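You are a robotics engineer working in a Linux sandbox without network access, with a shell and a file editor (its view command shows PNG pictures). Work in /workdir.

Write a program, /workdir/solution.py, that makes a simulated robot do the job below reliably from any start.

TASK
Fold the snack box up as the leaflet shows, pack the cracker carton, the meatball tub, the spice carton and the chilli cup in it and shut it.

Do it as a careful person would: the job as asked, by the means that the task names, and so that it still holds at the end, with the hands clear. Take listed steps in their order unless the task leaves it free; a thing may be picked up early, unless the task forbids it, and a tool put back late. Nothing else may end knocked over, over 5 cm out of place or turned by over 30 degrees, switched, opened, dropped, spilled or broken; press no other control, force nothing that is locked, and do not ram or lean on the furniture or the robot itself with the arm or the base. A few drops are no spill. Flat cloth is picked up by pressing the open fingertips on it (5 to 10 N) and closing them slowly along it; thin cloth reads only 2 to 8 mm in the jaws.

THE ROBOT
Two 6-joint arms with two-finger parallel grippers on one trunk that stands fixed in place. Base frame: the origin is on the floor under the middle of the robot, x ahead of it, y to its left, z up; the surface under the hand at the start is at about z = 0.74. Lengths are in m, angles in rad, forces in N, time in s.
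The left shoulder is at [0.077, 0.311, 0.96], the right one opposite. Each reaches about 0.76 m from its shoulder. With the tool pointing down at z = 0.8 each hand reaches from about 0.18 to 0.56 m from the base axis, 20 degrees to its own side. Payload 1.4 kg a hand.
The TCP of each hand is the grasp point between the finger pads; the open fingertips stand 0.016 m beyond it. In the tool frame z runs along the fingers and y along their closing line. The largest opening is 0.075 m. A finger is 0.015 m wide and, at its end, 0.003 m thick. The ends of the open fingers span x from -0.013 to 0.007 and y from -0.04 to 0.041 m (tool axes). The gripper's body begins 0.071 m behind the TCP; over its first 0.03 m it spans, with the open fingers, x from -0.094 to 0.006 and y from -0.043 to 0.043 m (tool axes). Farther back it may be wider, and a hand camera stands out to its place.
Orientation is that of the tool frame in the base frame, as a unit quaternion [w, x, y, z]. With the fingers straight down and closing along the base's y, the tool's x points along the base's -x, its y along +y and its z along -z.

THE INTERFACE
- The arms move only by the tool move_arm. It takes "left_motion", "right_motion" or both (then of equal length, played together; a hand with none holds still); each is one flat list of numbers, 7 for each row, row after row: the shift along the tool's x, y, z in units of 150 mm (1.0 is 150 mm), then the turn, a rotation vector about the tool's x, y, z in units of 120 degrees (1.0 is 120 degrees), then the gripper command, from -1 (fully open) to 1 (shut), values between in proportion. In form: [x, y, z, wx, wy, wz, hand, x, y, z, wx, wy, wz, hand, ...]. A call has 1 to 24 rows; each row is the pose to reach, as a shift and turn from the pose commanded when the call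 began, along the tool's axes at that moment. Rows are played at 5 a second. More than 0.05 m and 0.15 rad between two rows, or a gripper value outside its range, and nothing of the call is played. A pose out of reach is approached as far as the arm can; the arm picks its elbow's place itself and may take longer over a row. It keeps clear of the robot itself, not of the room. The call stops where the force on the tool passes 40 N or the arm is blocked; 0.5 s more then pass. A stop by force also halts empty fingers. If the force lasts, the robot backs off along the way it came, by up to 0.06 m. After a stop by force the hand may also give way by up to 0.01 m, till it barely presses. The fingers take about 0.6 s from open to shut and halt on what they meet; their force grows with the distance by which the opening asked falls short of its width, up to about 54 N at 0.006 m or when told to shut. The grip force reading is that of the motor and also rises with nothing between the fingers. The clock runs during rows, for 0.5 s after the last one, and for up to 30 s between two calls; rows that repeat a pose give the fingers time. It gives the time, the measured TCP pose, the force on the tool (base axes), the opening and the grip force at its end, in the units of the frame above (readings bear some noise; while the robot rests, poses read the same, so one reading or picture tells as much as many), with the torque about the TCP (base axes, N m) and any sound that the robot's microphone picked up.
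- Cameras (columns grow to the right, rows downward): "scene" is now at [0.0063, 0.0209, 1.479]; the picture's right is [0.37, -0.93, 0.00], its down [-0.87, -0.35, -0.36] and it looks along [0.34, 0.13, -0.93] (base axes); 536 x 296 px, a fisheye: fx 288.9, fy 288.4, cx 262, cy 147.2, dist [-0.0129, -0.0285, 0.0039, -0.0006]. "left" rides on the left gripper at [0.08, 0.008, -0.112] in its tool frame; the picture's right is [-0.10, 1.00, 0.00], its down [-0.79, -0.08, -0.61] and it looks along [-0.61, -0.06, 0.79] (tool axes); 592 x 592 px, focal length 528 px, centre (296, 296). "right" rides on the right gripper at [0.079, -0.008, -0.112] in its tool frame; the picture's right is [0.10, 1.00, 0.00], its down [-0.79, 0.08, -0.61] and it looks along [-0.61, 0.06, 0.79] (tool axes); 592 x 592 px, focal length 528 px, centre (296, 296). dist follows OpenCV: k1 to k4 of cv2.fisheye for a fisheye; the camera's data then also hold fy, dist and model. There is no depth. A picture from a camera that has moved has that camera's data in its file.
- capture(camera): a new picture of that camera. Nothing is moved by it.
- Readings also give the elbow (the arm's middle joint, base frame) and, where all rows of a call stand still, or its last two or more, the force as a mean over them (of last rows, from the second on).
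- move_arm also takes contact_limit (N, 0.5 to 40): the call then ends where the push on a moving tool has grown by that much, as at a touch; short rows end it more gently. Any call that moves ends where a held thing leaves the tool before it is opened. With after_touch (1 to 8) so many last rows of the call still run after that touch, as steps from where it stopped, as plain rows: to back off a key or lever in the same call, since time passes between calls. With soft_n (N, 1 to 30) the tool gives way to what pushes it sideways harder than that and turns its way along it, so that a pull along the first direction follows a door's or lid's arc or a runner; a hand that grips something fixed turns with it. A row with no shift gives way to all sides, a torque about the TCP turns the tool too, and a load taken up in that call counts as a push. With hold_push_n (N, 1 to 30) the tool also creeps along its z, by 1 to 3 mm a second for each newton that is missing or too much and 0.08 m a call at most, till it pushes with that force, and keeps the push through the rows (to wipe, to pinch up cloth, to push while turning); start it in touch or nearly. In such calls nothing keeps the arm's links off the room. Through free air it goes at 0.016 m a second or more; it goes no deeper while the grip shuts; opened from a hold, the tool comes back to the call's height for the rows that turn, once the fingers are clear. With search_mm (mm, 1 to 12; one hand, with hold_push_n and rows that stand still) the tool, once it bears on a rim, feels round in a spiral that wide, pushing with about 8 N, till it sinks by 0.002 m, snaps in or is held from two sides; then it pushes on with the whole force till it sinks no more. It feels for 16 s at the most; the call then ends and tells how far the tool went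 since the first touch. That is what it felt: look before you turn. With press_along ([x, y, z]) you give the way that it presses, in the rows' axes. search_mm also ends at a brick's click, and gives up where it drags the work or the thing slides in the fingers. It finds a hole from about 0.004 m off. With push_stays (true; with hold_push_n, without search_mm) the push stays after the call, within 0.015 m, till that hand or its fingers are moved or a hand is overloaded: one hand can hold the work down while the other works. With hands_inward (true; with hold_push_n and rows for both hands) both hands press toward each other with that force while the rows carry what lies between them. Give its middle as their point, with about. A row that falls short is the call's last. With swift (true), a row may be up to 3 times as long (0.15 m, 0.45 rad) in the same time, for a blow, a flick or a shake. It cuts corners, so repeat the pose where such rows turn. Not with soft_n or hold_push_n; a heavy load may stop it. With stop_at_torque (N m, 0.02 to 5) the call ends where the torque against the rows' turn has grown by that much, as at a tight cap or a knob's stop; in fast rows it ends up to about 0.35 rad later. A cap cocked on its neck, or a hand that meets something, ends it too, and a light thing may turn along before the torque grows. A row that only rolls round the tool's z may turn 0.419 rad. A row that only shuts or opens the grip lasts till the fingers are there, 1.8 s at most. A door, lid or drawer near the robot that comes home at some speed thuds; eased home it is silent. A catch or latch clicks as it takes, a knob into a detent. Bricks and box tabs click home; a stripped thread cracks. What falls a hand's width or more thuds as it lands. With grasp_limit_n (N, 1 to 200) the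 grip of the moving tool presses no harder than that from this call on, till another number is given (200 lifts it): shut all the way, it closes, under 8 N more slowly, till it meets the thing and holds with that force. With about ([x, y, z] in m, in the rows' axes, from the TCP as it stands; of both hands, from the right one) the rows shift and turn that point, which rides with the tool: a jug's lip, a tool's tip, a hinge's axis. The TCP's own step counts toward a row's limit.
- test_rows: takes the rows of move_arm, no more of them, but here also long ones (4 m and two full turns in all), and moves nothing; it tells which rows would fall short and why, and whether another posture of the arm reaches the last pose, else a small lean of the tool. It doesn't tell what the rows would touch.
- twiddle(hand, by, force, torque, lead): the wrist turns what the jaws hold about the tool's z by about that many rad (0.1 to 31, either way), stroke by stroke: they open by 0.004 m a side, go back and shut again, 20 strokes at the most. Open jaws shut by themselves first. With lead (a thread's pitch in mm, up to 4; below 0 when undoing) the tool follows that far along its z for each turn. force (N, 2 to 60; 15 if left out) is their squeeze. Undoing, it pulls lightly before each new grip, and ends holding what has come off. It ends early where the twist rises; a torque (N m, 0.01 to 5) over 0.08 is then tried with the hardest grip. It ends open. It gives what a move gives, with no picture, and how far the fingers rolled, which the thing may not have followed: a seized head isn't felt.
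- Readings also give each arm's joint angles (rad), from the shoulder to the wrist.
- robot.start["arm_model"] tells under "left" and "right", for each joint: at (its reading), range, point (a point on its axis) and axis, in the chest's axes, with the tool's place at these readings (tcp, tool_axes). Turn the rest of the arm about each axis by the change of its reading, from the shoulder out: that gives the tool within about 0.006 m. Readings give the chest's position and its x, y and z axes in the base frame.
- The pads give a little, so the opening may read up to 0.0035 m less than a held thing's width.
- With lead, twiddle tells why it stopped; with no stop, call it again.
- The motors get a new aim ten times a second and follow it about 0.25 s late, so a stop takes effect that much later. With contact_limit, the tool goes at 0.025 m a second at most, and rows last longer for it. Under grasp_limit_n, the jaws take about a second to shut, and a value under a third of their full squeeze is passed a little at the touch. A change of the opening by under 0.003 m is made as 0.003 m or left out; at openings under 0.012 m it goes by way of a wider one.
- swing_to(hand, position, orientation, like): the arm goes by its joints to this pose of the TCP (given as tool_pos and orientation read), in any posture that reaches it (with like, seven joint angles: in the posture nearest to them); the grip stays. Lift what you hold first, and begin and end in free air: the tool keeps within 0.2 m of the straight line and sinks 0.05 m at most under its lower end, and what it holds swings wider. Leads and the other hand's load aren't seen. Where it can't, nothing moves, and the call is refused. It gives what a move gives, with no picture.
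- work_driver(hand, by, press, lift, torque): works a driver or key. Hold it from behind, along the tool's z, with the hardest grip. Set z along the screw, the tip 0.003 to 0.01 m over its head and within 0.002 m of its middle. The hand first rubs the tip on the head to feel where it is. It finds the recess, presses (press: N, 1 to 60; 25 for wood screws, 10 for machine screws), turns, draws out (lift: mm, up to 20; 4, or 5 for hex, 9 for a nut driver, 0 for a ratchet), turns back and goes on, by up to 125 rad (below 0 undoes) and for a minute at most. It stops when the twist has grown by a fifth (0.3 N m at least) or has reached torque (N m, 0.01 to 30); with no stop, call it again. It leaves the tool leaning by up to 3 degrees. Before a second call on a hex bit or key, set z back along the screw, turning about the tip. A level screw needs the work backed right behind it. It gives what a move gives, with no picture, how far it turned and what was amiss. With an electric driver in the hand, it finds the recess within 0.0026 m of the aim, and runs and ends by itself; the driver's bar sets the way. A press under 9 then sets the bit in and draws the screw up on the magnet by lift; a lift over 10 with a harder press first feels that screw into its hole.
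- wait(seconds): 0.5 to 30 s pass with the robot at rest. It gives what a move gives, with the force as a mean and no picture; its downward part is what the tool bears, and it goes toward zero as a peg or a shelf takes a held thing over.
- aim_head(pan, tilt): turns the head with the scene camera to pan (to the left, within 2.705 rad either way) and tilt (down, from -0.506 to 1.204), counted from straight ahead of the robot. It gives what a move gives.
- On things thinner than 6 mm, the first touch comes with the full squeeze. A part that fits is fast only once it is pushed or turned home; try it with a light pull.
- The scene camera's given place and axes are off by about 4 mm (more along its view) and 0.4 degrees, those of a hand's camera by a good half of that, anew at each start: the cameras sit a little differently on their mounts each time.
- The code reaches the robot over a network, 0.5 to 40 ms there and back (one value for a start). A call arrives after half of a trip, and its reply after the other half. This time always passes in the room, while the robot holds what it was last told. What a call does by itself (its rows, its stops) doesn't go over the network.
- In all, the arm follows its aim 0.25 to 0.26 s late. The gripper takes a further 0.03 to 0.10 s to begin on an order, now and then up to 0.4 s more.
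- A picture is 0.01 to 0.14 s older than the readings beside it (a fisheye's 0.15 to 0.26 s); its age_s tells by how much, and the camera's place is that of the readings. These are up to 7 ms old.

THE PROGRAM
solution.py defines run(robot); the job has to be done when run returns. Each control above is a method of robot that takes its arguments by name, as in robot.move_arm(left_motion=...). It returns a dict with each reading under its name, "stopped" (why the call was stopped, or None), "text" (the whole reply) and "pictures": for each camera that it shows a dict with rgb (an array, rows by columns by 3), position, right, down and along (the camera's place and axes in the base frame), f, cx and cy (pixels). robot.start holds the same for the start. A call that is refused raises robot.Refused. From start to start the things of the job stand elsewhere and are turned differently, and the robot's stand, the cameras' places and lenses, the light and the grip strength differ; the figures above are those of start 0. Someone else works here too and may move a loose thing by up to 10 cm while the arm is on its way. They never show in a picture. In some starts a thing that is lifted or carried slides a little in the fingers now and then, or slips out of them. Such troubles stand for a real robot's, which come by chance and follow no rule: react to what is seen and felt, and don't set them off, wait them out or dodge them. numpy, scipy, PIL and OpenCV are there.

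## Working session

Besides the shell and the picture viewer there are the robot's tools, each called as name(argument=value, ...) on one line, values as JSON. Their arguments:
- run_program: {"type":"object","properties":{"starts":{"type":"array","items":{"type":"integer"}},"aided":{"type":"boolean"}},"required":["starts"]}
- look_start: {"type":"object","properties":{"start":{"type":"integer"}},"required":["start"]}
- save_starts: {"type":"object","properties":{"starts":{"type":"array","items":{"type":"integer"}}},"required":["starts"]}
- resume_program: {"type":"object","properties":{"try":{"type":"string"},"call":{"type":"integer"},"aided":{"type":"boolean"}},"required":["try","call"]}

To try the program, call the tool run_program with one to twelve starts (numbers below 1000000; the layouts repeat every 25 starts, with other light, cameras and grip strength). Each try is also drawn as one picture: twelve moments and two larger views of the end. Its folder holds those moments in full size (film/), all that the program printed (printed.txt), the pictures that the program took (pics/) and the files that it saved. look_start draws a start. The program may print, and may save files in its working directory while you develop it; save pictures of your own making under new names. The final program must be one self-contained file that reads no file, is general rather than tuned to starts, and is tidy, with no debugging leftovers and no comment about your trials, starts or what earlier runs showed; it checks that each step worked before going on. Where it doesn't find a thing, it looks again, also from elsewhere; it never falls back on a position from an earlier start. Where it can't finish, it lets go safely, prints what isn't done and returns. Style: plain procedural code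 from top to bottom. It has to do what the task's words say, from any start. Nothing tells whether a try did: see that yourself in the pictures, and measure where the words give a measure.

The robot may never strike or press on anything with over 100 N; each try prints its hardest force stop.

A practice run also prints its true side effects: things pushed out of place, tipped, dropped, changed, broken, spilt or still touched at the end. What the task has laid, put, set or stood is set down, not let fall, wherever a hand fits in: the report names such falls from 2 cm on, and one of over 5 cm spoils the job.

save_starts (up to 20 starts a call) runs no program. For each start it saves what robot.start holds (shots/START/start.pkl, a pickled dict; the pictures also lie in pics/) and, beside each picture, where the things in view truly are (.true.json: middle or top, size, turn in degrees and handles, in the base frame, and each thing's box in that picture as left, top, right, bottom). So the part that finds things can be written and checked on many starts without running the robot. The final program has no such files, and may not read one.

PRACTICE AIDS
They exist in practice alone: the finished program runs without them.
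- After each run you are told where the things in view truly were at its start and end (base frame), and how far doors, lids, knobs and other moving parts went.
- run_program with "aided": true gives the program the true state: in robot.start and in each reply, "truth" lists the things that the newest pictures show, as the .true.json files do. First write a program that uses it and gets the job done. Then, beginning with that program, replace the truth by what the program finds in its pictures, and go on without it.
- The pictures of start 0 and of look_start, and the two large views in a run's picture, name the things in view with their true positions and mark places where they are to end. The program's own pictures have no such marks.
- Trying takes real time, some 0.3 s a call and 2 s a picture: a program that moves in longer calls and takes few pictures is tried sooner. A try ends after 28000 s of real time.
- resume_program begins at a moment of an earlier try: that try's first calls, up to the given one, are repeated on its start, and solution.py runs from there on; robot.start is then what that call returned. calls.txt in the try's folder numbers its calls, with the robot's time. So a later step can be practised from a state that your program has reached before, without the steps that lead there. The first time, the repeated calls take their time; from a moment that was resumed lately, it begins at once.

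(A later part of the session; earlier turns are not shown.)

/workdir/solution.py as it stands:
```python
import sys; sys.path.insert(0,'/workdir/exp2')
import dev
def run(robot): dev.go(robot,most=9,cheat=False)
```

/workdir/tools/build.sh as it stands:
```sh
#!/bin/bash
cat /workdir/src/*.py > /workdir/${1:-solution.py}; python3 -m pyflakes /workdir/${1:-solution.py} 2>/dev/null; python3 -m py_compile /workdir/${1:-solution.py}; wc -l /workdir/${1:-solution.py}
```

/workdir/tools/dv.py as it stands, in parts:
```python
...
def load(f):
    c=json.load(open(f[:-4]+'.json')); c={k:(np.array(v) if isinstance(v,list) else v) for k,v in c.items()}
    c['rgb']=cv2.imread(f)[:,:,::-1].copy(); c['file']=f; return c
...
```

run_program(starts=[19,44,25,26,29,30,33,40], aided=true)

```text
start 19: the program ran to its end; ended at 2043 s after 967 calls; force stops 0; side effects: none; picture: runs/111_start19/film.png
truly, at the start (base frame, m): snack box middle [0.282, -0.237, 0.741], turned 164.0 degrees; cracker carton middle [0.384, 0.095, 0.761], turned 100.0 degrees; snack box inside top [0.282, -0.238, 0.743], turned 164.0 degrees; meatball tub middle [0.596, 0.07, 0.762], turned 100.0 degrees; spice carton middle [0.468, 0.048, 0.76], turned 100.0 degrees; chilli cup middle [0.52, 0.133, 0.761], turned 100.0 degrees; snack box front wall middle [0.311, -0.134, 0.741], turned to -0.0 degrees (shut 90.0, open 0.0); snack box left front ear middle [0.423, -0.164, 0.741], turned to -0.0 degrees (shut 90.0, open 0.0); snack box wall top middle [0.318, -0.107, 0.741], turned to -0.0 degrees (shut 90.0, open 0.0); snack box left side middle [0.394, -0.268, 0.741], turned to 0.0 degrees (shut 90.0, open 0.0); snack box inner wall middle [0.326, -0.081, 0.741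], turned to -0.0 degrees (shut 90.0, open 0.0); snack box right front ear middle [0.199, -0.102, 0.741], turned to -0.0 degrees (shut 90.0, open 0.0); snack box right side middle [0.17, -0.205, 0.741], turned to -0.0 degrees (shut 90.0, open 0.0); snack box back wall middle [0.254, -0.339, 0.741], turned to -0.0 degrees (shut 90.0, open 0.0); snack box left back ear middle [0.366, -0.37, 0.741], turned to 0.0 degrees (shut 90.0, open 0.0); snack box leaflet middle [0.668, -0.288, 0.873], turned -81.0 degrees
truly, at the end (base frame, m): snack box middle [0.383, -0.148, 0.741], turned -175.0 degrees; cracker carton middle [0.346, -0.183, 0.755], turned 95.0 degrees; snack box inside top [0.384, -0.149, 0.743], turned -175.0 degrees; meatball tub middle [0.422, -0.182, 0.756], turned 52.0 degrees; spice carton middle [0.42, -0.117, 0.754], turned 5.0 degrees; chilli cup middle [0.341, -0.121, 0.755], turned 49.0 degrees; snack box right back ear middle [0.326, -0.231, 0.766], turned to 89.6 degrees (shut 90.0, open 0.0)
truly, parts that move: snack box front wall turns from 90 (shut) to 0 (open) degrees: -0 at the start, -1.7 to 90.7 on the way, 89.5 at the end; snack box left front ear turns from 90 (shut) to 0 (open) degrees: -0 at the start, -10.4 to 115.9 on the way, 89.6 at the end; snack box wall top turns from 90 (shut) to 0 (open) degrees: -0 at the start, -0.2 to 97 on the way, 82.4 at the end; snack box left side turns from 90 (shut) to 0 (open) degrees: 0 at the start, 0 to 142 on the way, 89.8 at the end; snack box inner wall turns from 90 (shut) to 0 (open) degrees: -0 at the start, -0 to 108.4 on the way, 96.8 at the end; snack box right front ear turns from 90 (shut) to 0 (open) degrees: -0 at the start, -3 to 114.8 on the way, 89.6 at the end; snack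 box right side turns from 90 (shut) to 0 (open) degrees: -0 at the start, -0 to 136.7 on the way, 89.7 at the end; snack box back wall turns from 90 (shut) to 0 (open) degrees: -0 at the start, -2 to 90.5 on the way, 87.6 at the end

start 44: the program ran to its end; ended at 1828 s after 884 calls; force stops 0; side effects: none; picture: runs/111_start44/film.png
truly, at the start (base frame, m): snack box middle [0.282, -0.237, 0.741], turned 164.0 degrees; cracker carton middle [0.384, 0.095, 0.761], turned 100.0 degrees; snack box inside top [0.282, -0.238, 0.743], turned 164.0 degrees; meatball tub middle [0.596, 0.07, 0.762], turned 100.0 degrees; spice carton middle [0.468, 0.048, 0.76], turned 100.0 degrees; chilli cup middle [0.52, 0.133, 0.761], turned 100.0 degrees; snack box front wall middle [0.311, -0.134, 0.741], turned to -0.0 degrees (shut 90.0, open 0.0); snack box wall top middle [0.318, -0.107, 0.741], turned to -0.0 degrees (shut 90.0, open 0.0); snack box inner wall middle [0.326, -0.081, 0.741], turned to -0.0 degrees (shut 90.0, open 0.0); snack box right front ear middle [0.199, -0.102, 0.741], turned to -0.0 degrees (shut 90.0, open 0.0); snack box left front ear middle [0.423, -0.164, 0.741], turned to -0.0 degrees (shut 90.0, open 0.0); snack box right side middle [0.17, -0.205, 0.741], turned to -0.0 degrees (shut 90.0, open 0.0); snack box left side middle [0.394, -0.268, 0.741], turned to 0.0 degrees (shut 90.0, open 0.0); goods board middle [0.492, 0.088, 0.746], turned 100.0 degrees; snack box back wall middle [0.254, -0.339, 0.741], turned to -0.0 degrees (shut 90.0, open 0.0); snack box left back ear middle [0.366, -0.37, 0.741], turned to 0.0 degrees (shut 90.0, open 0.0)
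truly, at the end (base frame, m): snack box middle [0.379, -0.141, 0.741], turned -176.0 degrees; cracker carton middle [0.344, -0.182, 0.755], turned 94.0 degrees; snack box inside top [0.379, -0.143, 0.743], turned -176.0 degrees; meatball tub middle [0.42, -0.18, 0.756], turned 52.0 degrees; spice carton middle [0.42, -0.116, 0.754], turned 4.0 degrees; chilli cup middle [0.342, -0.117, 0.755], turned 52.0 degrees; snack box right back ear middle [0.32, -0.224, 0.766], turned to 89.5 degrees (shut 90.0, open 0.0)
truly, parts that move: snack box front wall turns from 90 (shut) to 0 (open) degrees: -0 at the start, -0.8 to 90.7 on the way, 89.4 at the end; snack box wall top turns from 90 (shut) to 0 (open) degrees: -0 at the start, -0.1 to 97.5 on the way, 84.1 at the end; snack box inner wall turns from 90 (shut) to 0 (open) degrees: -0 at the start, -0 to 110.4 on the way, 95.1 at the end; snack box right front ear turns from 90 (shut) to 0 (open) degrees: -0 at the start, -12.8 to 115.4 on the way, 89.6 at the end; snack box left front ear turns from 90 (shut) to 0 (open) degrees: -0 at the start, -11.3 to 116 on the way, 89.6 at the end; snack box right side turns from 90 (shut) to 0 (open) degrees: -0 at the start, -0 to 142.9 on the way, 89.7 at the end; snack box left side turns from 90 (shut) to 0 (open) degrees: 0 at the start, 0 to 142.4 on the way, 89.8 at the end; snack box back wall turns from 90 (shut) to 0 (open) degrees: -0 at the start, -1.8 to 90.5 on the way, 87.6 at the end

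start 25: the program ran to its end; ended at 1897 s after 926 calls; force stops 0; side effects: none; picture: runs/111_start25/film.png
truly, at the start (base frame, m): snack box middle [0.38, -0.217, 0.742], turned 157.0 degrees; cracker carton middle [0.412, 0.238, 0.761], turned 27.0 degrees; snack box inside top [0.379, -0.219, 0.743], turned 157.0 degrees; meatball tub middle [0.452, 0.028, 0.763], turned 27.0 degrees; spice carton middle [0.392, 0.144, 0.761], turned 27.0 degrees; chilli cup middle [0.489, 0.12, 0.761], turned 27.0 degrees; goods board middle [0.437, 0.133, 0.746], turned 27.0 degrees; snack box right side middle [0.273, -0.172, 0.741], turned to 0.0 degrees (shut 90.0, open 0.0); snack box front wall middle [0.421, -0.119, 0.742], turned to 0.0 degrees (shut 90.0, open 0.0); snack box right front ear middle [0.315, -0.073, 0.741], turned to -0.0 degrees (shut 90.0, open 0.0); snack box wall top middle [0.432, -0.094, 0.742], turned to -0.0 degrees (shut 90.0, open 0.0); snack box inner wall middle [0.443, -0.068, 0.741], turned to -0.0 degrees (shut 90.0, open 0.0); snack box back wall middle [0.339, -0.315, 0.742], turned to -0.0 degrees (shut 90.0, open 0.0); snack box right back ear middle [0.232, -0.27, 0.741], turned to 0.0 degrees (shut 90.0, open 0.0); snack box left side middle [0.487, -0.263, 0.742], turned to -0.0 degrees (shut 90.0, open 0.0); snack box left front ear middle [0.529, -0.163, 0.742], turned to -0.0 degrees (shut 90.0, open 0.0)
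truly, at the end (base frame, m): snack box middle [0.369, -0.151, 0.741], turned -176.0 degrees; cracker carton middle [0.332, -0.188, 0.755], turned -86.0 degrees; snack box inside top [0.369, -0.153, 0.743], turned -176.0 degrees; meatball tub middle [0.41, -0.186, 0.756], turned -6.0 degrees; spice carton middle [0.409, -0.125, 0.754], turned 4.0 degrees; chilli cup middle [0.329, -0.126, 0.755], turned -21.0 degrees; snack box right back ear middle [0.311, -0.234, 0.766], turned to 89.6 degrees (shut 90.0, open 0.0)
truly, parts that move: snack box right side turns from 90 (shut) to 0 (open) degrees: 0 at the start, 0 to 143.7 on the way, 89.7 at the end; snack box front wall turns from 90 (shut) to 0 (open) degrees: 0 at the start, -1.8 to 90.8 on the way, 89.5 at the end; snack box right front ear turns from 90 (shut) to 0 (open) degrees: -0 at the start, -14.2 to 114.4 on the way, 89.6 at the end; snack box wall top turns from 90 (shut) to 0 (open) degrees: -0 at the start, -0.2 to 97 on the way, 83.1 at the end; snack box inner wall turns from 90 (shut) to 0 (open) degrees: -0 at the start, -0 to 108.5 on the way, 96 at the end; snack box back wall turns from 90 (shut) to 0 (open) degrees: -0 at the start, -2.3 to 90.5 on the way, 87.6 at the end; snack box right back ear turns from 90 (shut) to 0 (open) degrees: 0 at the start, -14.4 to 172 on the way, 89.6 at the end; snack box left side turns from 90 (shut) to 0 (open) degrees: -0 at the start, -0.1 to 143 on the way, 89.7 at the end

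start 26: the program ran to its end; ended at 1884 s after 913 calls; force stops 0; side effects: none; picture: runs/111_start26/film.png
truly, at the start (base frame, m): snack box middle [0.396, -0.326, 0.741], turned -175.0 degrees; cracker carton middle [0.386, 0.115, 0.761], turned 101.0 degrees; snack box inside top [0.396, -0.328, 0.743], turned -175.0 degrees; meatball tub middle [0.599, 0.094, 0.762], turned 101.0 degrees; spice carton middle [0.471, 0.07, 0.76], turned 101.0 degrees; chilli cup middle [0.521, 0.156, 0.761], turned 101.0 degrees; goods board middle [0.494, 0.11, 0.746], turned 101.0 degrees; snack box inner wall middle [0.383, -0.165, 0.741], turned to 0.0 degrees (shut 90.0, open 0.0); snack box wall top middle [0.386, -0.193, 0.741], turned to -0.0 degrees (shut 90.0, open 0.0); snack box right front ear middle [0.272, -0.228, 0.741], turned to -0.0 degrees (shut 90.0, open 0.0); snack box front wall middle [0.388, -0.22, 0.741], turned to -0.0 degrees (shut 90.0, open 0.0); snack box right side middle [0.281, -0.336, 0.741], turned to 0.0 degrees (shut 90.0, open 0.0); snack box left front ear middle [0.503, -0.21, 0.741], turned to -0.0 degrees (shut 90.0, open 0.0); snack box left side middle [0.512, -0.317, 0.741], turned to 0.0 degrees (shut 90.0, open 0.0); snack box right back ear middle [0.289, -0.441, 0.741], turned to 0.0 degrees (shut 90.0, open 0.0); snack box back wall middle [0.405, -0.432, 0.741], turned to -0.0 degrees (shut 90.0, open 0.0)
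truly, at the end (base frame, m): snack box middle [0.372, -0.149, 0.741], turned -176.0 degrees; cracker carton middle [0.336, -0.187, 0.755], turned 94.0 degrees; snack box inside top [0.372, -0.151, 0.743], turned -176.0 degrees; meatball tub middle [0.411, -0.181, 0.756], turned 53.0 degrees; spice carton middle [0.411, -0.122, 0.754], turned 4.0 degrees; chilli cup middle [0.334, -0.125, 0.755], turned 52.0 degrees; snack box right back ear middle [0.313, -0.231, 0.766], turned to 89.6 degrees (shut 90.0, open 0.0)
truly, parts that move: snack box inner wall turns from 90 (shut) to 0 (open) degrees: 0 at the start, 0 to 109 on the way, 96 at the end; snack box wall top turns from 90 (shut) to 0 (open) degrees: -0 at the start, -0.2 to 97.3 on the way, 83.1 at the end; snack box right front ear turns from 90 (shut) to 0 (open) degrees: -0 at the start, -14.4 to 114.8 on the way, 89.6 at the end; snack box front wall turns from 90 (shut) to 0 (open) degrees: -0 at the start, -1.7 to 91 on the way, 89.5 at the end; snack box right side turns from 90 (shut) to 0 (open) degrees: 0 at the start, -0.2 to 143.8 on the way, 89.7 at the end; snack box left front ear turns from 90 (shut) to 0 (open) degrees: -0 at the start, -12.6 to 116.3 on the way, 89.6 at the end; snack box left side turns from 90 (shut) to 0 (open) degrees: 0 at the start, 0 to 143.1 on the way, 90.2 at the end; snack box right back ear turns from 90 (shut) to 0 (open) degrees: 0 at the start, -14.6 to 172 on the way, 89.6 at the end

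start 29: the program ran to its end; ended at 2055 s after 971 calls; force stops 0; side effects: none; picture: runs/111_start29/film.png
truly, at the start (base frame, m): snack box middle [0.392, -0.187, 0.741], turned -180.0 degrees; cracker carton middle [0.344, 0.103, 0.761], turned 144.0 degrees; snack box inside top [0.392, -0.189, 0.743], turned -180.0 degrees; meatball tub middle [0.513, 0.233, 0.762], turned 144.0 degrees; spice carton middle [0.437, 0.128, 0.76], turned 144.0 degrees; chilli cup middle [0.414, 0.225, 0.761], turned 144.0 degrees; snack box right side middle [0.275, -0.187, 0.741], turned to 0.0 degrees (shut 90.0, open 0.0); snack box front wall middle [0.391, -0.081, 0.741], turned to -0.0 degrees (shut 90.0, open 0.0); snack box right front ear middle [0.275, -0.08, 0.741], turned to -0.0 degrees (shut 90.0, open 0.0); snack box back wall middle [0.392, -0.293, 0.741], turned to -0.0 degrees (shut 90.0, open 0.0); snack box wall top middle [0.391, -0.053, 0.741], turned to -0.0 degrees (shut 90.0, open 0.0); snack box right back ear middle [0.276, -0.293, 0.741], turned to 0.0 degrees (shut 90.0, open 0.0); snack box left side middle [0.508, -0.186, 0.741], turned to 0.0 degrees (shut 90.0, open 0.0); snack box inner wall middle [0.391, -0.025, 0.741], turned to -0.0 degrees (shut 90.0, open 0.0); snack box left front ear middle [0.507, -0.079, 0.741], turned to -0.0 degrees (shut 90.0, open 0.0); goods board middle [0.426, 0.173, 0.746], turned 144.0 degrees
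truly, at the end (base frame, m): snack box middle [0.372, -0.158, 0.741], turned -176.0 degrees; cracker carton middle [0.336, -0.195, 0.755], turned 95.0 degrees; snack box inside top [0.372, -0.159, 0.743], turned -176.0 degrees; meatball tub middle [0.412, -0.193, 0.756], turned 81.0 degrees; spice carton middle [0.41, -0.134, 0.754], turned 95.0 degrees; chilli cup middle [0.332, -0.133, 0.755], turned 47.0 degrees; snack box right back ear middle [0.314, -0.241, 0.766], turned to 89.7 degrees (shut 90.0, open 0.0); goods board middle [0.426, 0.173, 0.746], turned 144.0 degrees
truly, parts that move: snack box right side turns from 90 (shut) to 0 (open) degrees: 0 at the start, 0 to 136.1 on the way, 89.7 at the end; snack box front wall turns from 90 (shut) to 0 (open) degrees: -0 at the start, -0.2 to 90.9 on the way, 89.5 at the end; snack box right front ear turns from 90 (shut) to 0 (open) degrees: -0 at the start, -3.7 to 115.5 on the way, 89.6 at the end; snack box back wall turns from 90 (shut) to 0 (open) degrees: -0 at the start, -2.3 to 90.5 on the way, 87.6 at the end; snack box wall top turns from 90 (shut) to 0 (open) degrees: -0 at the start, -0.1 to 96.9 on the way, 83 at the end; snack box right back ear turns from 90 (shut) to 0 (open) degrees: 0 at the start, -3.8 to 172 on the way, 89.7 at the end; snack box left side turns from 90 (shut) to 0 (open) degrees: 0 at the start, -0.1 to 142 on the way, 89.7 at the end; snack box inner wall turns from 90 (shut) to 0 (open) degrees: -0 at the start, -0 to 106.8 on the way, 96.2 at the end

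start 30: the program ran to its end; ended at 1990 s after 946 calls; force stops 0; side effects: none; picture: runs/111_start30/film.png
truly, at the start (base frame, m): snack box middle [0.527, -0.183, 0.741], turned 151.0 degrees; cracker carton middle [0.509, 0.14, 0.761], turned 173.0 degrees; snack box inside top [0.527, -0.184, 0.743], turned 151.0 degrees; meatball tub middle [0.593, 0.336, 0.762], turned 173.0 degrees; spice carton middle [0.578, 0.207, 0.76], turned 173.0 degrees; chilli cup middle [0.511, 0.281, 0.761], turned 173.0 degrees; snack box right side middle [0.426, -0.127, 0.741], turned to 0.0 degrees (shut 90.0, open 0.0); snack box right back ear middle [0.375, -0.219, 0.741], turned to 0.0 degrees (shut 90.0, open 0.0); snack box right front ear middle [0.478, -0.033, 0.741], turned to -0.0 degrees (shut 90.0, open 0.0); snack box right lid wing middle [0.333, -0.316, 0.741], turned to 0.0 degrees (shut 90.0, open 0.0); snack box back wall middle [0.476, -0.276, 0.741], turned to -0.0 degrees (shut 90.0, open 0.0); snack box front wall middle [0.579, -0.09, 0.741], turned to -0.0 degrees (shut 90.0, open 0.0); snack box wall top middle [0.592, -0.065, 0.741], turned to -0.0 degrees (shut 90.0, open 0.0); snack box lid middle [0.427, -0.364, 0.741], turned to 0.0 degrees (shut 90.0, open 0.0); snack box inner wall middle [0.606, -0.041, 0.741], turned to 0.0 degrees (shut 90.0, open 0.0)
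truly, at the end (base frame, m): snack box middle [0.374, -0.158, 0.741], turned -175.0 degrees; cracker carton middle [0.337, -0.193, 0.755], turned 95.0 degrees; snack box inside top [0.374, -0.16, 0.743], turned -175.0 degrees; meatball tub middle [0.414, -0.191, 0.756], turned 103.0 degrees; spice carton middle [0.41, -0.13, 0.754], turned 95.0 degrees; chilli cup middle [0.333, -0.119, 0.755], turned 141.0 degrees; snack box right back ear middle [0.317, -0.242, 0.766], turned to 89.6 degrees (shut 90.0, open 0.0)
truly, parts that move: snack box right side turns from 90 (shut) to 0 (open) degrees: 0 at the start, 0 to 140.8 on the way, 89.7 at the end; snack box right back ear turns from 90 (shut) to 0 (open) degrees: 0 at the start, -8.4 to 172 on the way, 89.6 at the end; snack box right front ear turns from 90 (shut) to 0 (open) degrees: -0 at the start, -8.3 to 115 on the way, 89.6 at the end; snack box right lid wing turns from 90 (shut) to 0 (open) degrees: 0 at the start, -1.9 to 172 on the way, 89.5 at the end; snack box back wall turns from 90 (shut) to 0 (open) degrees: -0 at the start, -2.3 to 90.6 on the way, 87.6 at the end; snack box front wall turns from 90 (shut) to 0 (open) degrees: -0 at the start, -2.4 to 90.8 on the way, 89.5 at the end; snack box wall top turns from 90 (shut) to 0 (open) degrees: -0 at the start, -0.7 to 97.1 on the way, 82.9 at the end; snack box lid turns from 90 (shut) to 0 (open) degrees: 0 at the start, -0.6 to 95 on the way, 94.9 at the end

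start 33: the program ran to its end; ended at 1852 s after 896 calls; force stops 0; side effects: none; picture: runs/111_start33/film.png
truly, at the start (base frame, m): snack box middle [0.458, -0.253, 0.741], turned -170.0 degrees; cracker carton middle [0.439, 0.182, 0.761], turned 70.0 degrees; snack box inside top [0.458, -0.255, 0.743], turned -170.0 degrees; meatball tub middle [0.611, 0.056, 0.762], turned 70.0 degrees; spice carton middle [0.489, 0.1, 0.76], turned 70.0 degrees; chilli cup middle [0.575, 0.148, 0.761], turned 70.0 degrees; snack box right front ear middle [0.324, -0.168, 0.741], turned to -0.0 degrees (shut 90.0, open 0.0); snack box wall top middle [0.434, -0.121, 0.741], turned to -0.0 degrees (shut 90.0, open 0.0); snack box inner wall middle [0.429, -0.094, 0.741], turned to -0.0 degrees (shut 90.0, open 0.0); snack box front wall middle [0.439, -0.149, 0.741], turned to -0.0 degrees (shut 90.0, open 0.0); snack box right side middle [0.343, -0.274, 0.741], turned to 0.0 degrees (shut 90.0, open 0.0); snack box left front ear middle [0.553, -0.127, 0.741], turned to -0.0 degrees (shut 90.0, open 0.0); snack box right back ear middle [0.362, -0.378, 0.741], turned to 0.0 degrees (shut 90.0, open 0.0); snack box back wall middle [0.477, -0.358, 0.741], turned to -0.0 degrees (shut 90.0, open 0.0); snack box left side middle [0.572, -0.232, 0.741], turned to 0.0 degrees (shut 90.0, open 0.0); goods board middle [0.529, 0.123, 0.746], turned 70.0 degrees
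truly, at the end (base frame, m): snack box middle [0.373, -0.153, 0.741], turned -176.0 degrees; cracker carton middle [0.335, -0.187, 0.755], turned 95.0 degrees; snack box inside top [0.373, -0.154, 0.743], turned -176.0 degrees; meatball tub middle [0.411, -0.19, 0.756], turned 40.0 degrees; spice carton middle [0.409, -0.125, 0.754], turned 5.0 degrees; chilli cup middle [0.331, -0.128, 0.755], turned 22.0 degrees; snack box right back ear middle [0.315, -0.236, 0.766], turned to 89.5 degrees (shut 90.0, open 0.0)
truly, parts that move: snack box right front ear turns from 90 (shut) to 0 (open) degrees: -0 at the start, -5.5 to 114.6 on the way, 89.6 at the end; snack box wall top turns from 90 (shut) to 0 (open) degrees: -0 at the start, -0.5 to 97.5 on the way, 85.6 at the end; snack box inner wall turns from 90 (shut) to 0 (open) degrees: -0 at the start, -0.2 to 108.5 on the way, 93.6 at the end; snack box front wall turns from 90 (shut) to 0 (open) degrees: -0 at the start, -2.1 to 90.8 on the way, 89.4 at the end; snack box right side turns from 90 (shut) to 0 (open) degrees: 0 at the start, 0 to 138.1 on the way, 89.7 at the end; snack box left front ear turns from 90 (shut) to 0 (open) degrees: -0 at the start, -12.7 to 115.2 on the way, 89.6 at the end; snack box right back ear turns from 90 (shut) to 0 (open) degrees: 0 at the start, -5.7 to 172 on the way, 89.5 at the end; snack box back wall turns from 90 (shut) to 0 (open) degrees: -0 at the start, -3.1 to 90.6 on the way, 87.6 at the end

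start 40: the program ran to its end; ended at 1849 s after 900 calls; force stops 0; side effects: none; picture: runs/111_start40/film.png
truly, at the start (base frame, m): snack box middle [0.413, -0.307, 0.741], turned 157.0 degrees; cracker carton middle [0.474, -0.013, 0.761], turned -169.0 degrees; snack box inside top [0.412, -0.308, 0.743], turned 157.0 degrees; meatball tub middle [0.495, 0.199, 0.762], turned -169.0 degrees; spice carton middle [0.519, 0.072, 0.76], turned -169.0 degrees; chilli cup middle [0.433, 0.122, 0.761], turned -169.0 degrees; snack box right side middle [0.306, -0.262, 0.741], turned to 0.0 degrees (shut 90.0, open 0.0); snack box right front ear middle [0.348, -0.163, 0.741], turned to -0.0 degrees (shut 90.0, open 0.0); snack box front wall middle [0.454, -0.209, 0.741], turned to -0.0 degrees (shut 90.0, open 0.0); snack box wall top middle [0.465, -0.183, 0.741], turned to -0.0 degrees (shut 90.0, open 0.0); snack box right back ear middle [0.265, -0.359, 0.741], turned to 0.0 degrees (shut 90.0, open 0.0); snack box inner wall middle [0.476, -0.158, 0.741], turned to 0.0 degrees (shut 90.0, open 0.0); snack box back wall middle [0.372, -0.405, 0.741], turned to -0.0 degrees (shut 90.0, open 0.0); snack box left side middle [0.52, -0.352, 0.741], turned to 0.0 degrees (shut 90.0, open 0.0); snack box left front ear middle [0.562, -0.253, 0.741], turned to -0.0 degrees (shut 90.0, open 0.0); snack box right lid wing middle [0.234, -0.46, 0.741], turned to 0.0 degrees (shut 90.0, open 0.0)
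truly, at the end (base frame, m): snack box middle [0.372, -0.169, 0.741], turned -174.0 degrees; cracker carton middle [0.34, -0.211, 0.755], turned 96.0 degrees; snack box inside top [0.373, -0.17, 0.743], turned -174.0 degrees; meatball tub middle [0.415, -0.207, 0.756], turned 153.0 degrees; spice carton middle [0.412, -0.142, 0.754], turned 96.0 degrees; chilli cup middle [0.333, -0.148, 0.755], turned 144.0 degrees; snack box right back ear middle [0.316, -0.253, 0.766], turned to 89.5 degrees (shut 90.0, open 0.0)
truly, parts that move: snack box right side turns from 90 (shut) to 0 (open) degrees: 0 at the start, 0 to 143 on the way, 89.7 at the end; snack box right front ear turns from 90 (shut) to 0 (open) degrees: -0 at the start, -13 to 114.7 on the way, 89.6 at the end; snack box front wall turns from 90 (shut) to 0 (open) degrees: -0 at the start, -0.8 to 91 on the way, 89.4 at the end; snack box wall top turns from 90 (shut) to 0 (open) degrees: -0 at the start, -0.1 to 97.5 on the way, 87.2 at the end; snack box right back ear turns from 90 (shut) to 0 (open) degrees: 0 at the start, -13.2 to 172 on the way, 89.5 at the end; snack box inner wall turns from 90 (shut) to 0 (open) degrees: 0 at the start, 0 to 110.2 on the way, 92 at the end; snack box back wall turns from 90 (shut) to 0 (open) degrees: -0 at the start, -2.5 to 90.5 on the way, 87.6 at the end; snack box left side turns from 90 (shut) to 0 (open) degrees: 0 at the start, -0.1 to 142.6 on the way, 89.7 at the end
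```

```bash
cd /workdir; for d in runs/111_*; do echo == $d; grep -E "Trying|END|>>.*(stop|thud|left the)|not borne|FAIL|Stopped" $d/log.txt | cut -c1-200; done
```

```text
== runs/111_start19
Trying again: the jaws did not close on the spice carton
END 967 t=2038 real 2906s Sf=90 Sn=90 Eff=90 Efn=90 FW=90 WT=82 IW=97 Ebf=89 Ebn=90 BW=88 L=95 Wf=90 Wn=91 LF=85 box 383 -148 y5 z0 t0
== runs/111_start25
END 926 t=1892 real 2595s Sf=90 Sn=90 Eff=90 Efn=90 FW=90 WT=83 IW=96 Ebf=90 Ebn=90 BW=88 L=95 Wf=90 Wn=90 LF=85 box 369 -151 y4 z0 t0
== runs/111_start26
END 913 t=1880 real 2545s Sf=90 Sn=90 Eff=90 Efn=90 FW=90 WT=83 IW=96 Ebf=90 Ebn=90 BW=88 L=95 Wf=91 Wn=91 LF=85 box 372 -149 y4 z0 t0
== runs/111_start29
# 303 raise_front_wall Trying again: the box has slipped in the jaws
  >> 864 pack_goods:156>pack:142>transfer:190 stopped in row 7 (left hand): the held thing left the tool; the commanded pose is now the measured one
Trying again: the left arm stopped: stopped in row 7 (left hand): the held thing left the tool; the commanded pose is now the measured one
END 971 t=2050 real 2715s Sf=90 Sn=90 Eff=90 Efn=90 FW=90 WT=83 IW=96 Ebf=89 Ebn=90 BW=88 L=95 Wf=94 Wn=91 LF=85 box 372 -158 y4 z0 t0
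== runs/111_start30
END 946 t=1986 real 2764s Sf=91 Sn=90 Eff=90 Efn=90 FW=90 WT=83 IW=96 Ebf=90 Ebn=90 BW=88 L=95 Wf=94 Wn=90 LF=85 box 374 -158 y5 z0 t0
== runs/111_start33
END 896 t=1847 real 2608s Sf=90 Sn=90 Eff=90 Efn=90 FW=89 WT=86 IW=94 Ebf=89 Ebn=90 BW=88 L=95 Wf=90 Wn=88 LF=85 box 373 -153 y4 z0 t0
== runs/111_start40
END 900 t=1845 real 2650s Sf=90 Sn=90 Eff=90 Efn=90 FW=89 WT=87 IW=92 Ebf=90 Ebn=90 BW=88 L=95 Wf=90 Wn=89 LF=85 box 372 -169 y6 z0 t0
== runs/111_start44
END 884 t=1824 real 2486s Sf=90 Sn=90 Eff=90 Efn=90 FW=89 WT=84 IW=95 Ebf=89 Ebn=90 BW=88 L=95 Wf=90 Wn=89 LF=85 box 379 -141 y4 z0 t0
```

View /workdir/runs/111_start44/film.png

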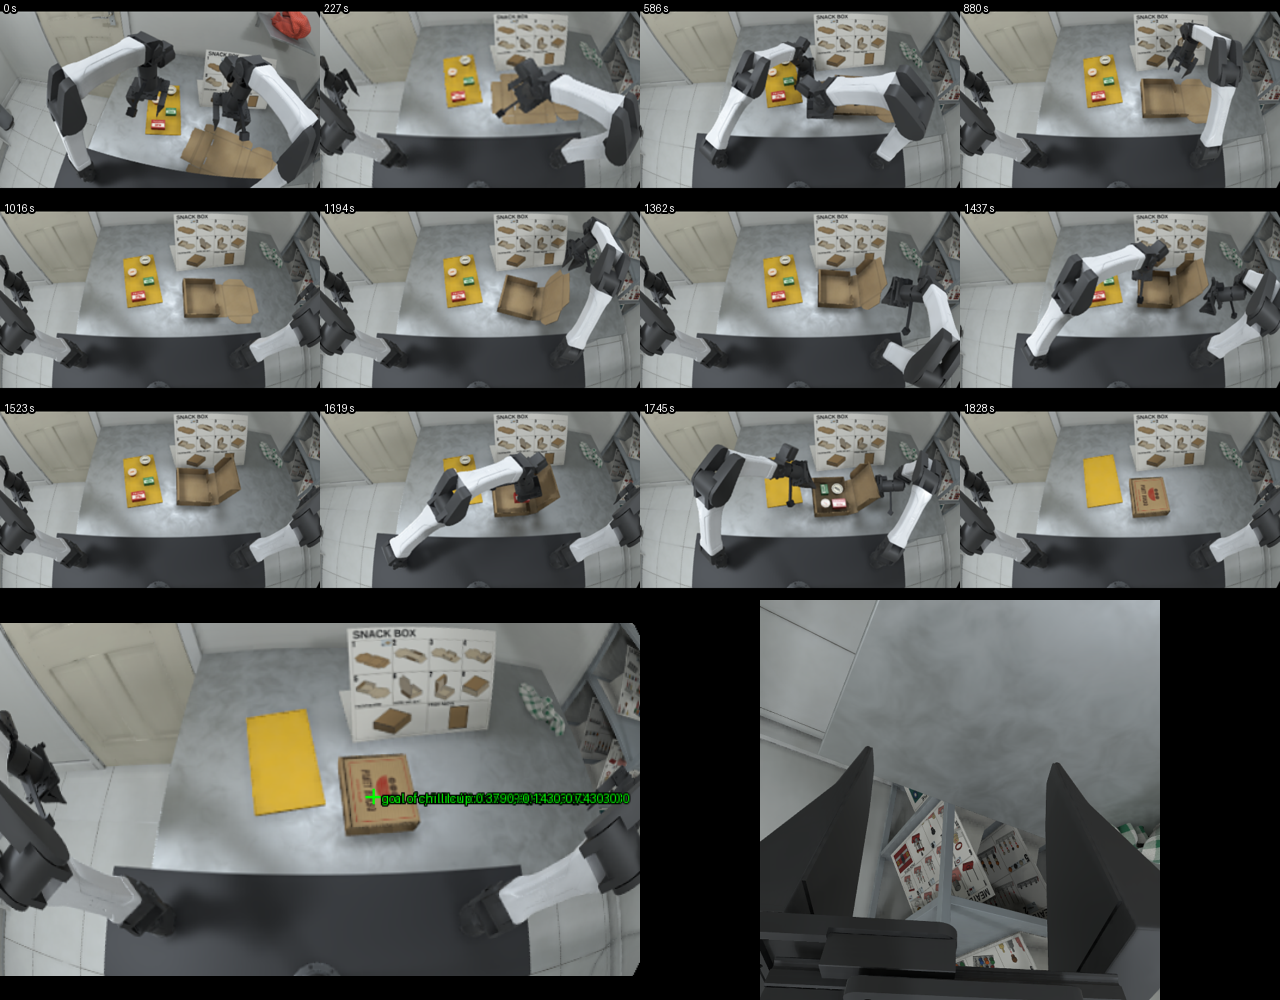

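```bash
cd /workdir && grep -B4 -A5 "did not close" runs/111_start19/log.txt | cut -c1-160; python3 - <<'E'
import pickle,numpy as np
L=pickle.load(open('runs/111_start19/log.pkl','rb'))
for e in L:
    if 'transfer' in e['where'] and 'hands' in e and 860<e['n']<900:
        t=e['truth']['spice carton']; print(e['n'],e['where'][-14:],'w%.1f g%.0f'%e['hands']['left'][3:5],np.round(1000*np.array(t['centre'])),t['yaw'])
E
tools/build.sh solution.py; cmp solution.py tmp/sol_111.py && echo same; grep -nE "open\(|pickle|truth|import " solution.py
```

```text
839 sight mea 0.86 z3 t0 err [ 0.2 -2.5 -0. ] in box [ 33.7 -39.3]
839 t=1836 packed meatball tub
841 sight spi 0.82 z9 t0 err [ 0.2 -1.   0.3] 
844 sight spi 0.76 z9 t0 err [ 0.2 -1.8  0.3] 
Trying again: the jaws did not close on the spice carton
859 t=1879 Sf=90 Sn=89 Eff=90 Efn=90 FW=90 WT=82 IW=97 Ebf=91 Ebn=91 BW=33 L=35 Wf=91 Wn=91 LF=56 box 388 -159 y3 z0 t0 | off [ 1.8 -0.5  0.5] {'LF': 8} 29s
862 sight spi 0.82 z9 t0 err [-0.6 -0.6  0.3] 
865 sight spi 0.76 z9 t0 err [ 0.2 -2.2  0.3] 
876 sight spi 0.82 z3 t0 err [ 0.4 -3.3  0.3] in box [37.  25.2]
876 t=1912 packed spice carton
863 8>set_jaws:316 w70.7 g0 [376.  86. 760.] 97.0
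864 :179>swing:111 w70.7 g0 [376.  86. 760.] 97.0
866 2>transfer:184 w70.7 g0 [376.  86. 760.] 97.0
867 2>transfer:186 w51.2 g7 [377.  84. 761.] 97.0
868 2>transfer:190 w51.2 g7 [ 429. -130.  817.] 3.0
870 0>set_down:167 w51.2 g8 [ 425. -129.  759.] 3.0
871 0>set_down:168 w51.2 g8 [ 425. -129.  754.] 3.0
872 0>set_down:170 w60.2 g0 [ 425. -129.  754.] 3.0
873 0>set_down:171 w60.2 g0 [ 425. -129.  754.] 3.0
879 8>set_jaws:316 w63.0 g0 [ 425. -129.  754.] 3.0
880 :179>swing:111 w63.0 g0 [ 425. -129.  754.] 3.0
882 2>transfer:184 w63.0 g0 [ 425. -129.  754.] 3.0
883 2>transfer:186 w42.9 g11 [ 425. -129.  754.] 3.0
884 2>transfer:190 w42.9 g10 [ 425. -129.  754.] 3.0
886 0>set_down:167 w42.9 g10 [ 425. -129.  754.] 3.0
887 0>set_down:168 w42.9 g11 [ 425. -129.  754.] 3.0
888 0>set_down:170 w51.8 g0 [ 425. -129.  754.] 3.0
889 0>set_down:171 w51.8 g0 [ 425. -129.  754.] 3.0
2135 /workdir/solution.py
same
6:import re
8:import cv2
9:import numpy as np
10:from scipy.ndimage import binary_fill_holes
11:from scipy.spatial import KDTree
12:from scipy.spatial.transform import Rotation
```

run_program(starts=[50,51,52,53,54,55,56,57,58,59,60,61])

```text
start 50: the program ran to its end; ended at 1895 s after 925 calls; force stops 0; side effects: none; picture: runs/112_start50/film.png
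truly, at the start (base frame, m): snack box middle [0.38, -0.217, 0.742], turned 157.0 degrees; cracker carton middle [0.412, 0.238, 0.761], turned 27.0 degrees; snack box inside top [0.379, -0.219, 0.743], turned 157.0 degrees; meatball tub middle [0.452, 0.028, 0.763], turned 27.0 degrees; spice carton middle [0.392, 0.144, 0.761], turned 27.0 degrees; chilli cup middle [0.489, 0.12, 0.761], turned 27.0 degrees; snack box right side middle [0.273, -0.172, 0.741], turned to 0.0 degrees (shut 90.0, open 0.0); snack box front wall middle [0.421, -0.119, 0.742], turned to 0.0 degrees (shut 90.0, open 0.0); snack box right front ear middle [0.315, -0.073, 0.741], turned to -0.0 degrees (shut 90.0, open 0.0); snack box wall top middle [0.432, -0.094, 0.742], turned to -0.0 degrees (shut 90.0, open 0.0); goods board middle [0.437, 0.133, 0.746], turned 27.0 degrees; snack box inner wall middle [0.443, -0.068, 0.741], turned to -0.0 degrees (shut 90.0, open 0.0); snack box back wall middle [0.339, -0.315, 0.742], turned to -0.0 degrees (shut 90.0, open 0.0); snack box right back ear middle [0.232, -0.27, 0.741], turned to 0.0 degrees (shut 90.0, open 0.0); snack box left side middle [0.487, -0.263, 0.742], turned to -0.0 degrees (shut 90.0, open 0.0); snack box left front ear middle [0.529, -0.163, 0.742], turned to -0.0 degrees (shut 90.0, open 0.0)
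truly, at the end (base frame, m): snack box middle [0.375, -0.155, 0.741], turned -176.0 degrees; cracker carton middle [0.339, -0.194, 0.755], turned -86.0 degrees; snack box inside top [0.375, -0.156, 0.743], turned -176.0 degrees; meatball tub middle [0.414, -0.191, 0.756], turned 10.0 degrees; spice carton middle [0.415, -0.129, 0.754], turned 4.0 degrees; chilli cup middle [0.335, -0.128, 0.755], turned -21.0 degrees; snack box right back ear middle [0.316, -0.237, 0.766], turned to 89.5 degrees (shut 90.0, open 0.0)
truly, parts that move: snack box right side turns from 90 (shut) to 0 (open) degrees: 0 at the start, 0 to 143.2 on the way, 89.7 at the end; snack box front wall turns from 90 (shut) to 0 (open) degrees: 0 at the start, -0.9 to 90.6 on the way, 89.4 at the end; snack box right front ear turns from 90 (shut) to 0 (open) degrees: -0 at the start, -13.2 to 114.7 on the way, 89.6 at the end; snack box wall top turns from 90 (shut) to 0 (open) degrees: -0 at the start, -0.1 to 97.3 on the way, 85.6 at the end; snack box inner wall turns from 90 (shut) to 0 (open) degrees: -0 at the start, -0 to 108.5 on the way, 93.6 at the end; snack box back wall turns from 90 (shut) to 0 (open) degrees: -0 at the start, -2.5 to 90.5 on the way, 87.6 at the end; snack box right back ear turns from 90 (shut) to 0 (open) degrees: 0 at the start, -13.4 to 172 on the way, 89.5 at the end; snack box left side turns from 90 (shut) to 0 (open) degrees: -0 at the start, -0 to 143.3 on the way, 90.1 at the end
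The box is folded, packed and shut.

start 51: the program ran to its end; ended at 1898 s after 928 calls; force stops 1, the hardest at 40 N; side effects: none; picture: runs/112_start51/film.png
truly, at the start (base frame, m): snack box middle [0.396, -0.326, 0.741], turned -175.0 degrees; cracker carton middle [0.386, 0.115, 0.761], turned 101.0 degrees; snack box inside top [0.396, -0.328, 0.743], turned -175.0 degrees; meatball tub middle [0.599, 0.094, 0.762], turned 101.0 degrees; spice carton middle [0.471, 0.07, 0.76], turned 101.0 degrees; chilli cup middle [0.521, 0.156, 0.761], turned 101.0 degrees; snack box inner wall middle [0.383, -0.165, 0.741], turned to 0.0 degrees (shut 90.0, open 0.0); snack box right front ear middle [0.272, -0.228, 0.741], turned to -0.0 degrees (shut 90.0, open 0.0); snack box wall top middle [0.386, -0.193, 0.741], turned to -0.0 degrees (shut 90.0, open 0.0); snack box front wall middle [0.388, -0.22, 0.741], turned to -0.0 degrees (shut 90.0, open 0.0); snack box right side middle [0.281, -0.336, 0.741], turned to 0.0 degrees (shut 90.0, open 0.0); snack box left front ear middle [0.503, -0.21, 0.741], turned to -0.0 degrees (shut 90.0, open 0.0); snack box left side middle [0.512, -0.317, 0.741], turned to 0.0 degrees (shut 90.0, open 0.0); snack box right back ear middle [0.289, -0.441, 0.741], turned to 0.0 degrees (shut 90.0, open 0.0); snack box back wall middle [0.405, -0.432, 0.741], turned to -0.0 degrees (shut 90.0, open 0.0); goods board middle [0.494, 0.11, 0.746], turned 101.0 degrees
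truly, at the end (base frame, m): snack box middle [0.381, -0.155, 0.741], turned -176.0 degrees; cracker carton middle [0.344, -0.191, 0.755], turned 95.0 degrees; snack box inside top [0.381, -0.157, 0.743], turned -176.0 degrees; meatball tub middle [0.422, -0.191, 0.756], turned 53.0 degrees; spice carton middle [0.42, -0.127, 0.754], turned 5.0 degrees; chilli cup middle [0.341, -0.129, 0.755], turned 50.0 degrees; snack box right back ear middle [0.323, -0.238, 0.766], turned to 89.5 degrees (shut 90.0, open 0.0)
truly, parts that move: snack box inner wall turns from 90 (shut) to 0 (open) degrees: 0 at the start, 0 to 109.6 on the way, 93 at the end; snack box right front ear turns from 90 (shut) to 0 (open) degrees: -0 at the start, -16.3 to 106.2 on the way, 89.6 at the end; snack box wall top turns from 90 (shut) to 0 (open) degrees: -0 at the start, -0.1 to 97.2 on the way, 86.1 at the end; snack box front wall turns from 90 (shut) to 0 (open) degrees: -0 at the start, -1.4 to 90.8 on the way, 89.4 at the end; snack box right side turns from 90 (shut) to 0 (open) degrees: 0 at the start, 0 to 144.6 on the way, 89.7 at the end; snack box left front ear turns from 90 (shut) to 0 (open) degrees: -0 at the start, -11.5 to 116 on the way, 89.6 at the end; snack box left side turns from 90 (shut) to 0 (open) degrees: 0 at the start, 0 to 142.6 on the way, 91.5 at the end; snack box right back ear turns from 90 (shut) to 0 (open) degrees: 0 at the start, -16.5 to 172 on the way, 89.5 at the end
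Trying again: the right arm stopped: stopped in row 1 (right hand): the force on the tool passed its limit at 40 N (the readings are from after the stop); the commanded pose is now the measured one
Trying again: the meatball tub is not where it was
The box is folded, packed and shut.

start 52: the program ran to its end; ended at 1910 s after 926 calls; force stops 1, the hardest at 40 N; side effects: none; picture: runs/112_start52/film.png
truly, at the start (base frame, m): snack box middle [0.458, -0.087, 0.741], turned -168.0 degrees; cracker carton middle [0.523, 0.216, 0.761], turned -153.0 degrees; snack box inside top [0.458, -0.088, 0.743], turned -168.0 degrees; meatball tub middle [0.483, 0.426, 0.762], turned -153.0 degrees; spice carton middle [0.542, 0.31, 0.76], turned -153.0 degrees; chilli cup middle [0.445, 0.334, 0.761], turned -153.0 degrees; snack box right front ear middle [0.322, -0.006, 0.741], turned to -0.0 degrees (shut 90.0, open 0.0); snack box right side middle [0.344, -0.111, 0.741], turned to 0.0 degrees (shut 90.0, open 0.0); snack box front wall middle [0.436, 0.017, 0.741], turned to -0.0 degrees (shut 90.0, open 0.0); snack box wall top middle [0.43, 0.044, 0.741], turned to -0.0 degrees (shut 90.0, open 0.0); snack box inner wall middle [0.424, 0.071, 0.741], turned to 0.0 degrees (shut 90.0, open 0.0); snack box right back ear middle [0.367, -0.214, 0.741], turned to 0.0 degrees (shut 90.0, open 0.0); goods board middle [0.497, 0.321, 0.746], turned -153.0 degrees; snack box back wall middle [0.48, -0.191, 0.741], turned to -0.0 degrees (shut 90.0, open 0.0); snack box left front ear middle [0.549, 0.043, 0.741], turned to -0.0 degrees (shut 90.0, open 0.0); snack box left side middle [0.572, -0.062, 0.741], turned to 0.0 degrees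 (shut 90.0, open 0.0)
truly, at the end (base frame, m): snack box middle [0.374, -0.163, 0.741], turned -175.0 degrees; cracker carton middle [0.34, -0.204, 0.755], turned 95.0 degrees; snack box inside top [0.374, -0.165, 0.743], turned -175.0 degrees; meatball tub middle [0.414, -0.203, 0.756], turned 100.0 degrees; spice carton middle [0.412, -0.136, 0.754], turned 95.0 degrees; chilli cup middle [0.333, -0.139, 0.755], turned 69.0 degrees; goods board middle [0.497, 0.321, 0.746], turned -153.0 degrees; snack box right back ear middle [0.317, -0.247, 0.766], turned to 89.5 degrees (shut 90.0, open 0.0)
truly, parts that move: snack box right front ear turns from 90 (shut) to 0 (open) degrees: -0 at the start, -13.8 to 114.9 on the way, 89.6 at the end; snack box right side turns from 90 (shut) to 0 (open) degrees: 0 at the start, -0.1 to 143.4 on the way, 89.7 at the end; snack box front wall turns from 90 (shut) to 0 (open) degrees: -0 at the start, -0.2 to 91.5 on the way, 89.4 at the end; snack box wall top turns from 90 (shut) to 0 (open) degrees: -0 at the start, -0.1 to 97.2 on the way, 89.8 at the end; snack box inner wall turns from 90 (shut) to 0 (open) degrees: 0 at the start, 0 to 108.9 on the way, 89.4 at the end; snack box right back ear turns from 90 (shut) to 0 (open) degrees: 0 at the start, -14 to 172 on the way, 89.5 at the end; snack box back wall turns from 90 (shut) to 0 (open) degrees: -0 at the start, -2.4 to 90.5 on the way, 87.6 at the end; snack box left front ear turns from 90 (shut) to 0 (open) degrees: -0 at the start, -11.9 to 116.2 on the way, 89.6 at the end
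Trying again: the right arm stopped: stopped in row 2 (right hand): the force on the tool passed its limit at 40 N (the readings are from after the stop); the commanded pose is now the measured one
The box is folded, packed and shut.

start 53: the program ran to its end; ended at 2222 s after 1068 calls; force stops 1, the hardest at 40 N; side effects: meatball tub was let fall 2 cm into its place; picture: runs/112_start53/film.png
truly, at the start (base frame, m): snack box middle [0.348, -0.163, 0.741], turned -177.0 degrees; cracker carton middle [0.586, 0.137, 0.761], turned -99.0 degrees; snack box inside top [0.348, -0.165, 0.743], turned -177.0 degrees; meatball tub middle [0.393, 0.229, 0.762], turned -99.0 degrees; spice carton middle [0.521, 0.208, 0.76], turned -99.0 degrees; chilli cup middle [0.445, 0.144, 0.761], turned -99.0 degrees; snack box front wall middle [0.343, -0.057, 0.741], turned to -0.0 degrees (shut 90.0, open 0.0); snack box right side middle [0.232, -0.169, 0.741], turned to 0.0 degrees (shut 90.0, open 0.0); snack box wall top middle [0.342, -0.029, 0.741], turned to -0.0 degrees (shut 90.0, open 0.0); snack box right front ear middle [0.227, -0.062, 0.741], turned to -0.0 degrees (shut 90.0, open 0.0); snack box inner wall middle [0.341, -0.002, 0.741], turned to -0.0 degrees (shut 90.0, open 0.0); snack box back wall middle [0.354, -0.269, 0.741], turned to -0.0 degrees (shut 90.0, open 0.0); snack box left side middle [0.464, -0.158, 0.741], turned to 0.0 degrees (shut 90.0, open 0.0); snack box left front ear middle [0.459, -0.05, 0.741], turned to -0.0 degrees (shut 90.0, open 0.0); snack box right back ear middle [0.238, -0.275, 0.741], turned to 0.0 degrees (shut 90.0, open 0.0); snack box left back ear middle [0.469, -0.263,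 0.741], turned to 0.0 degrees (shut 90.0, open 0.0)
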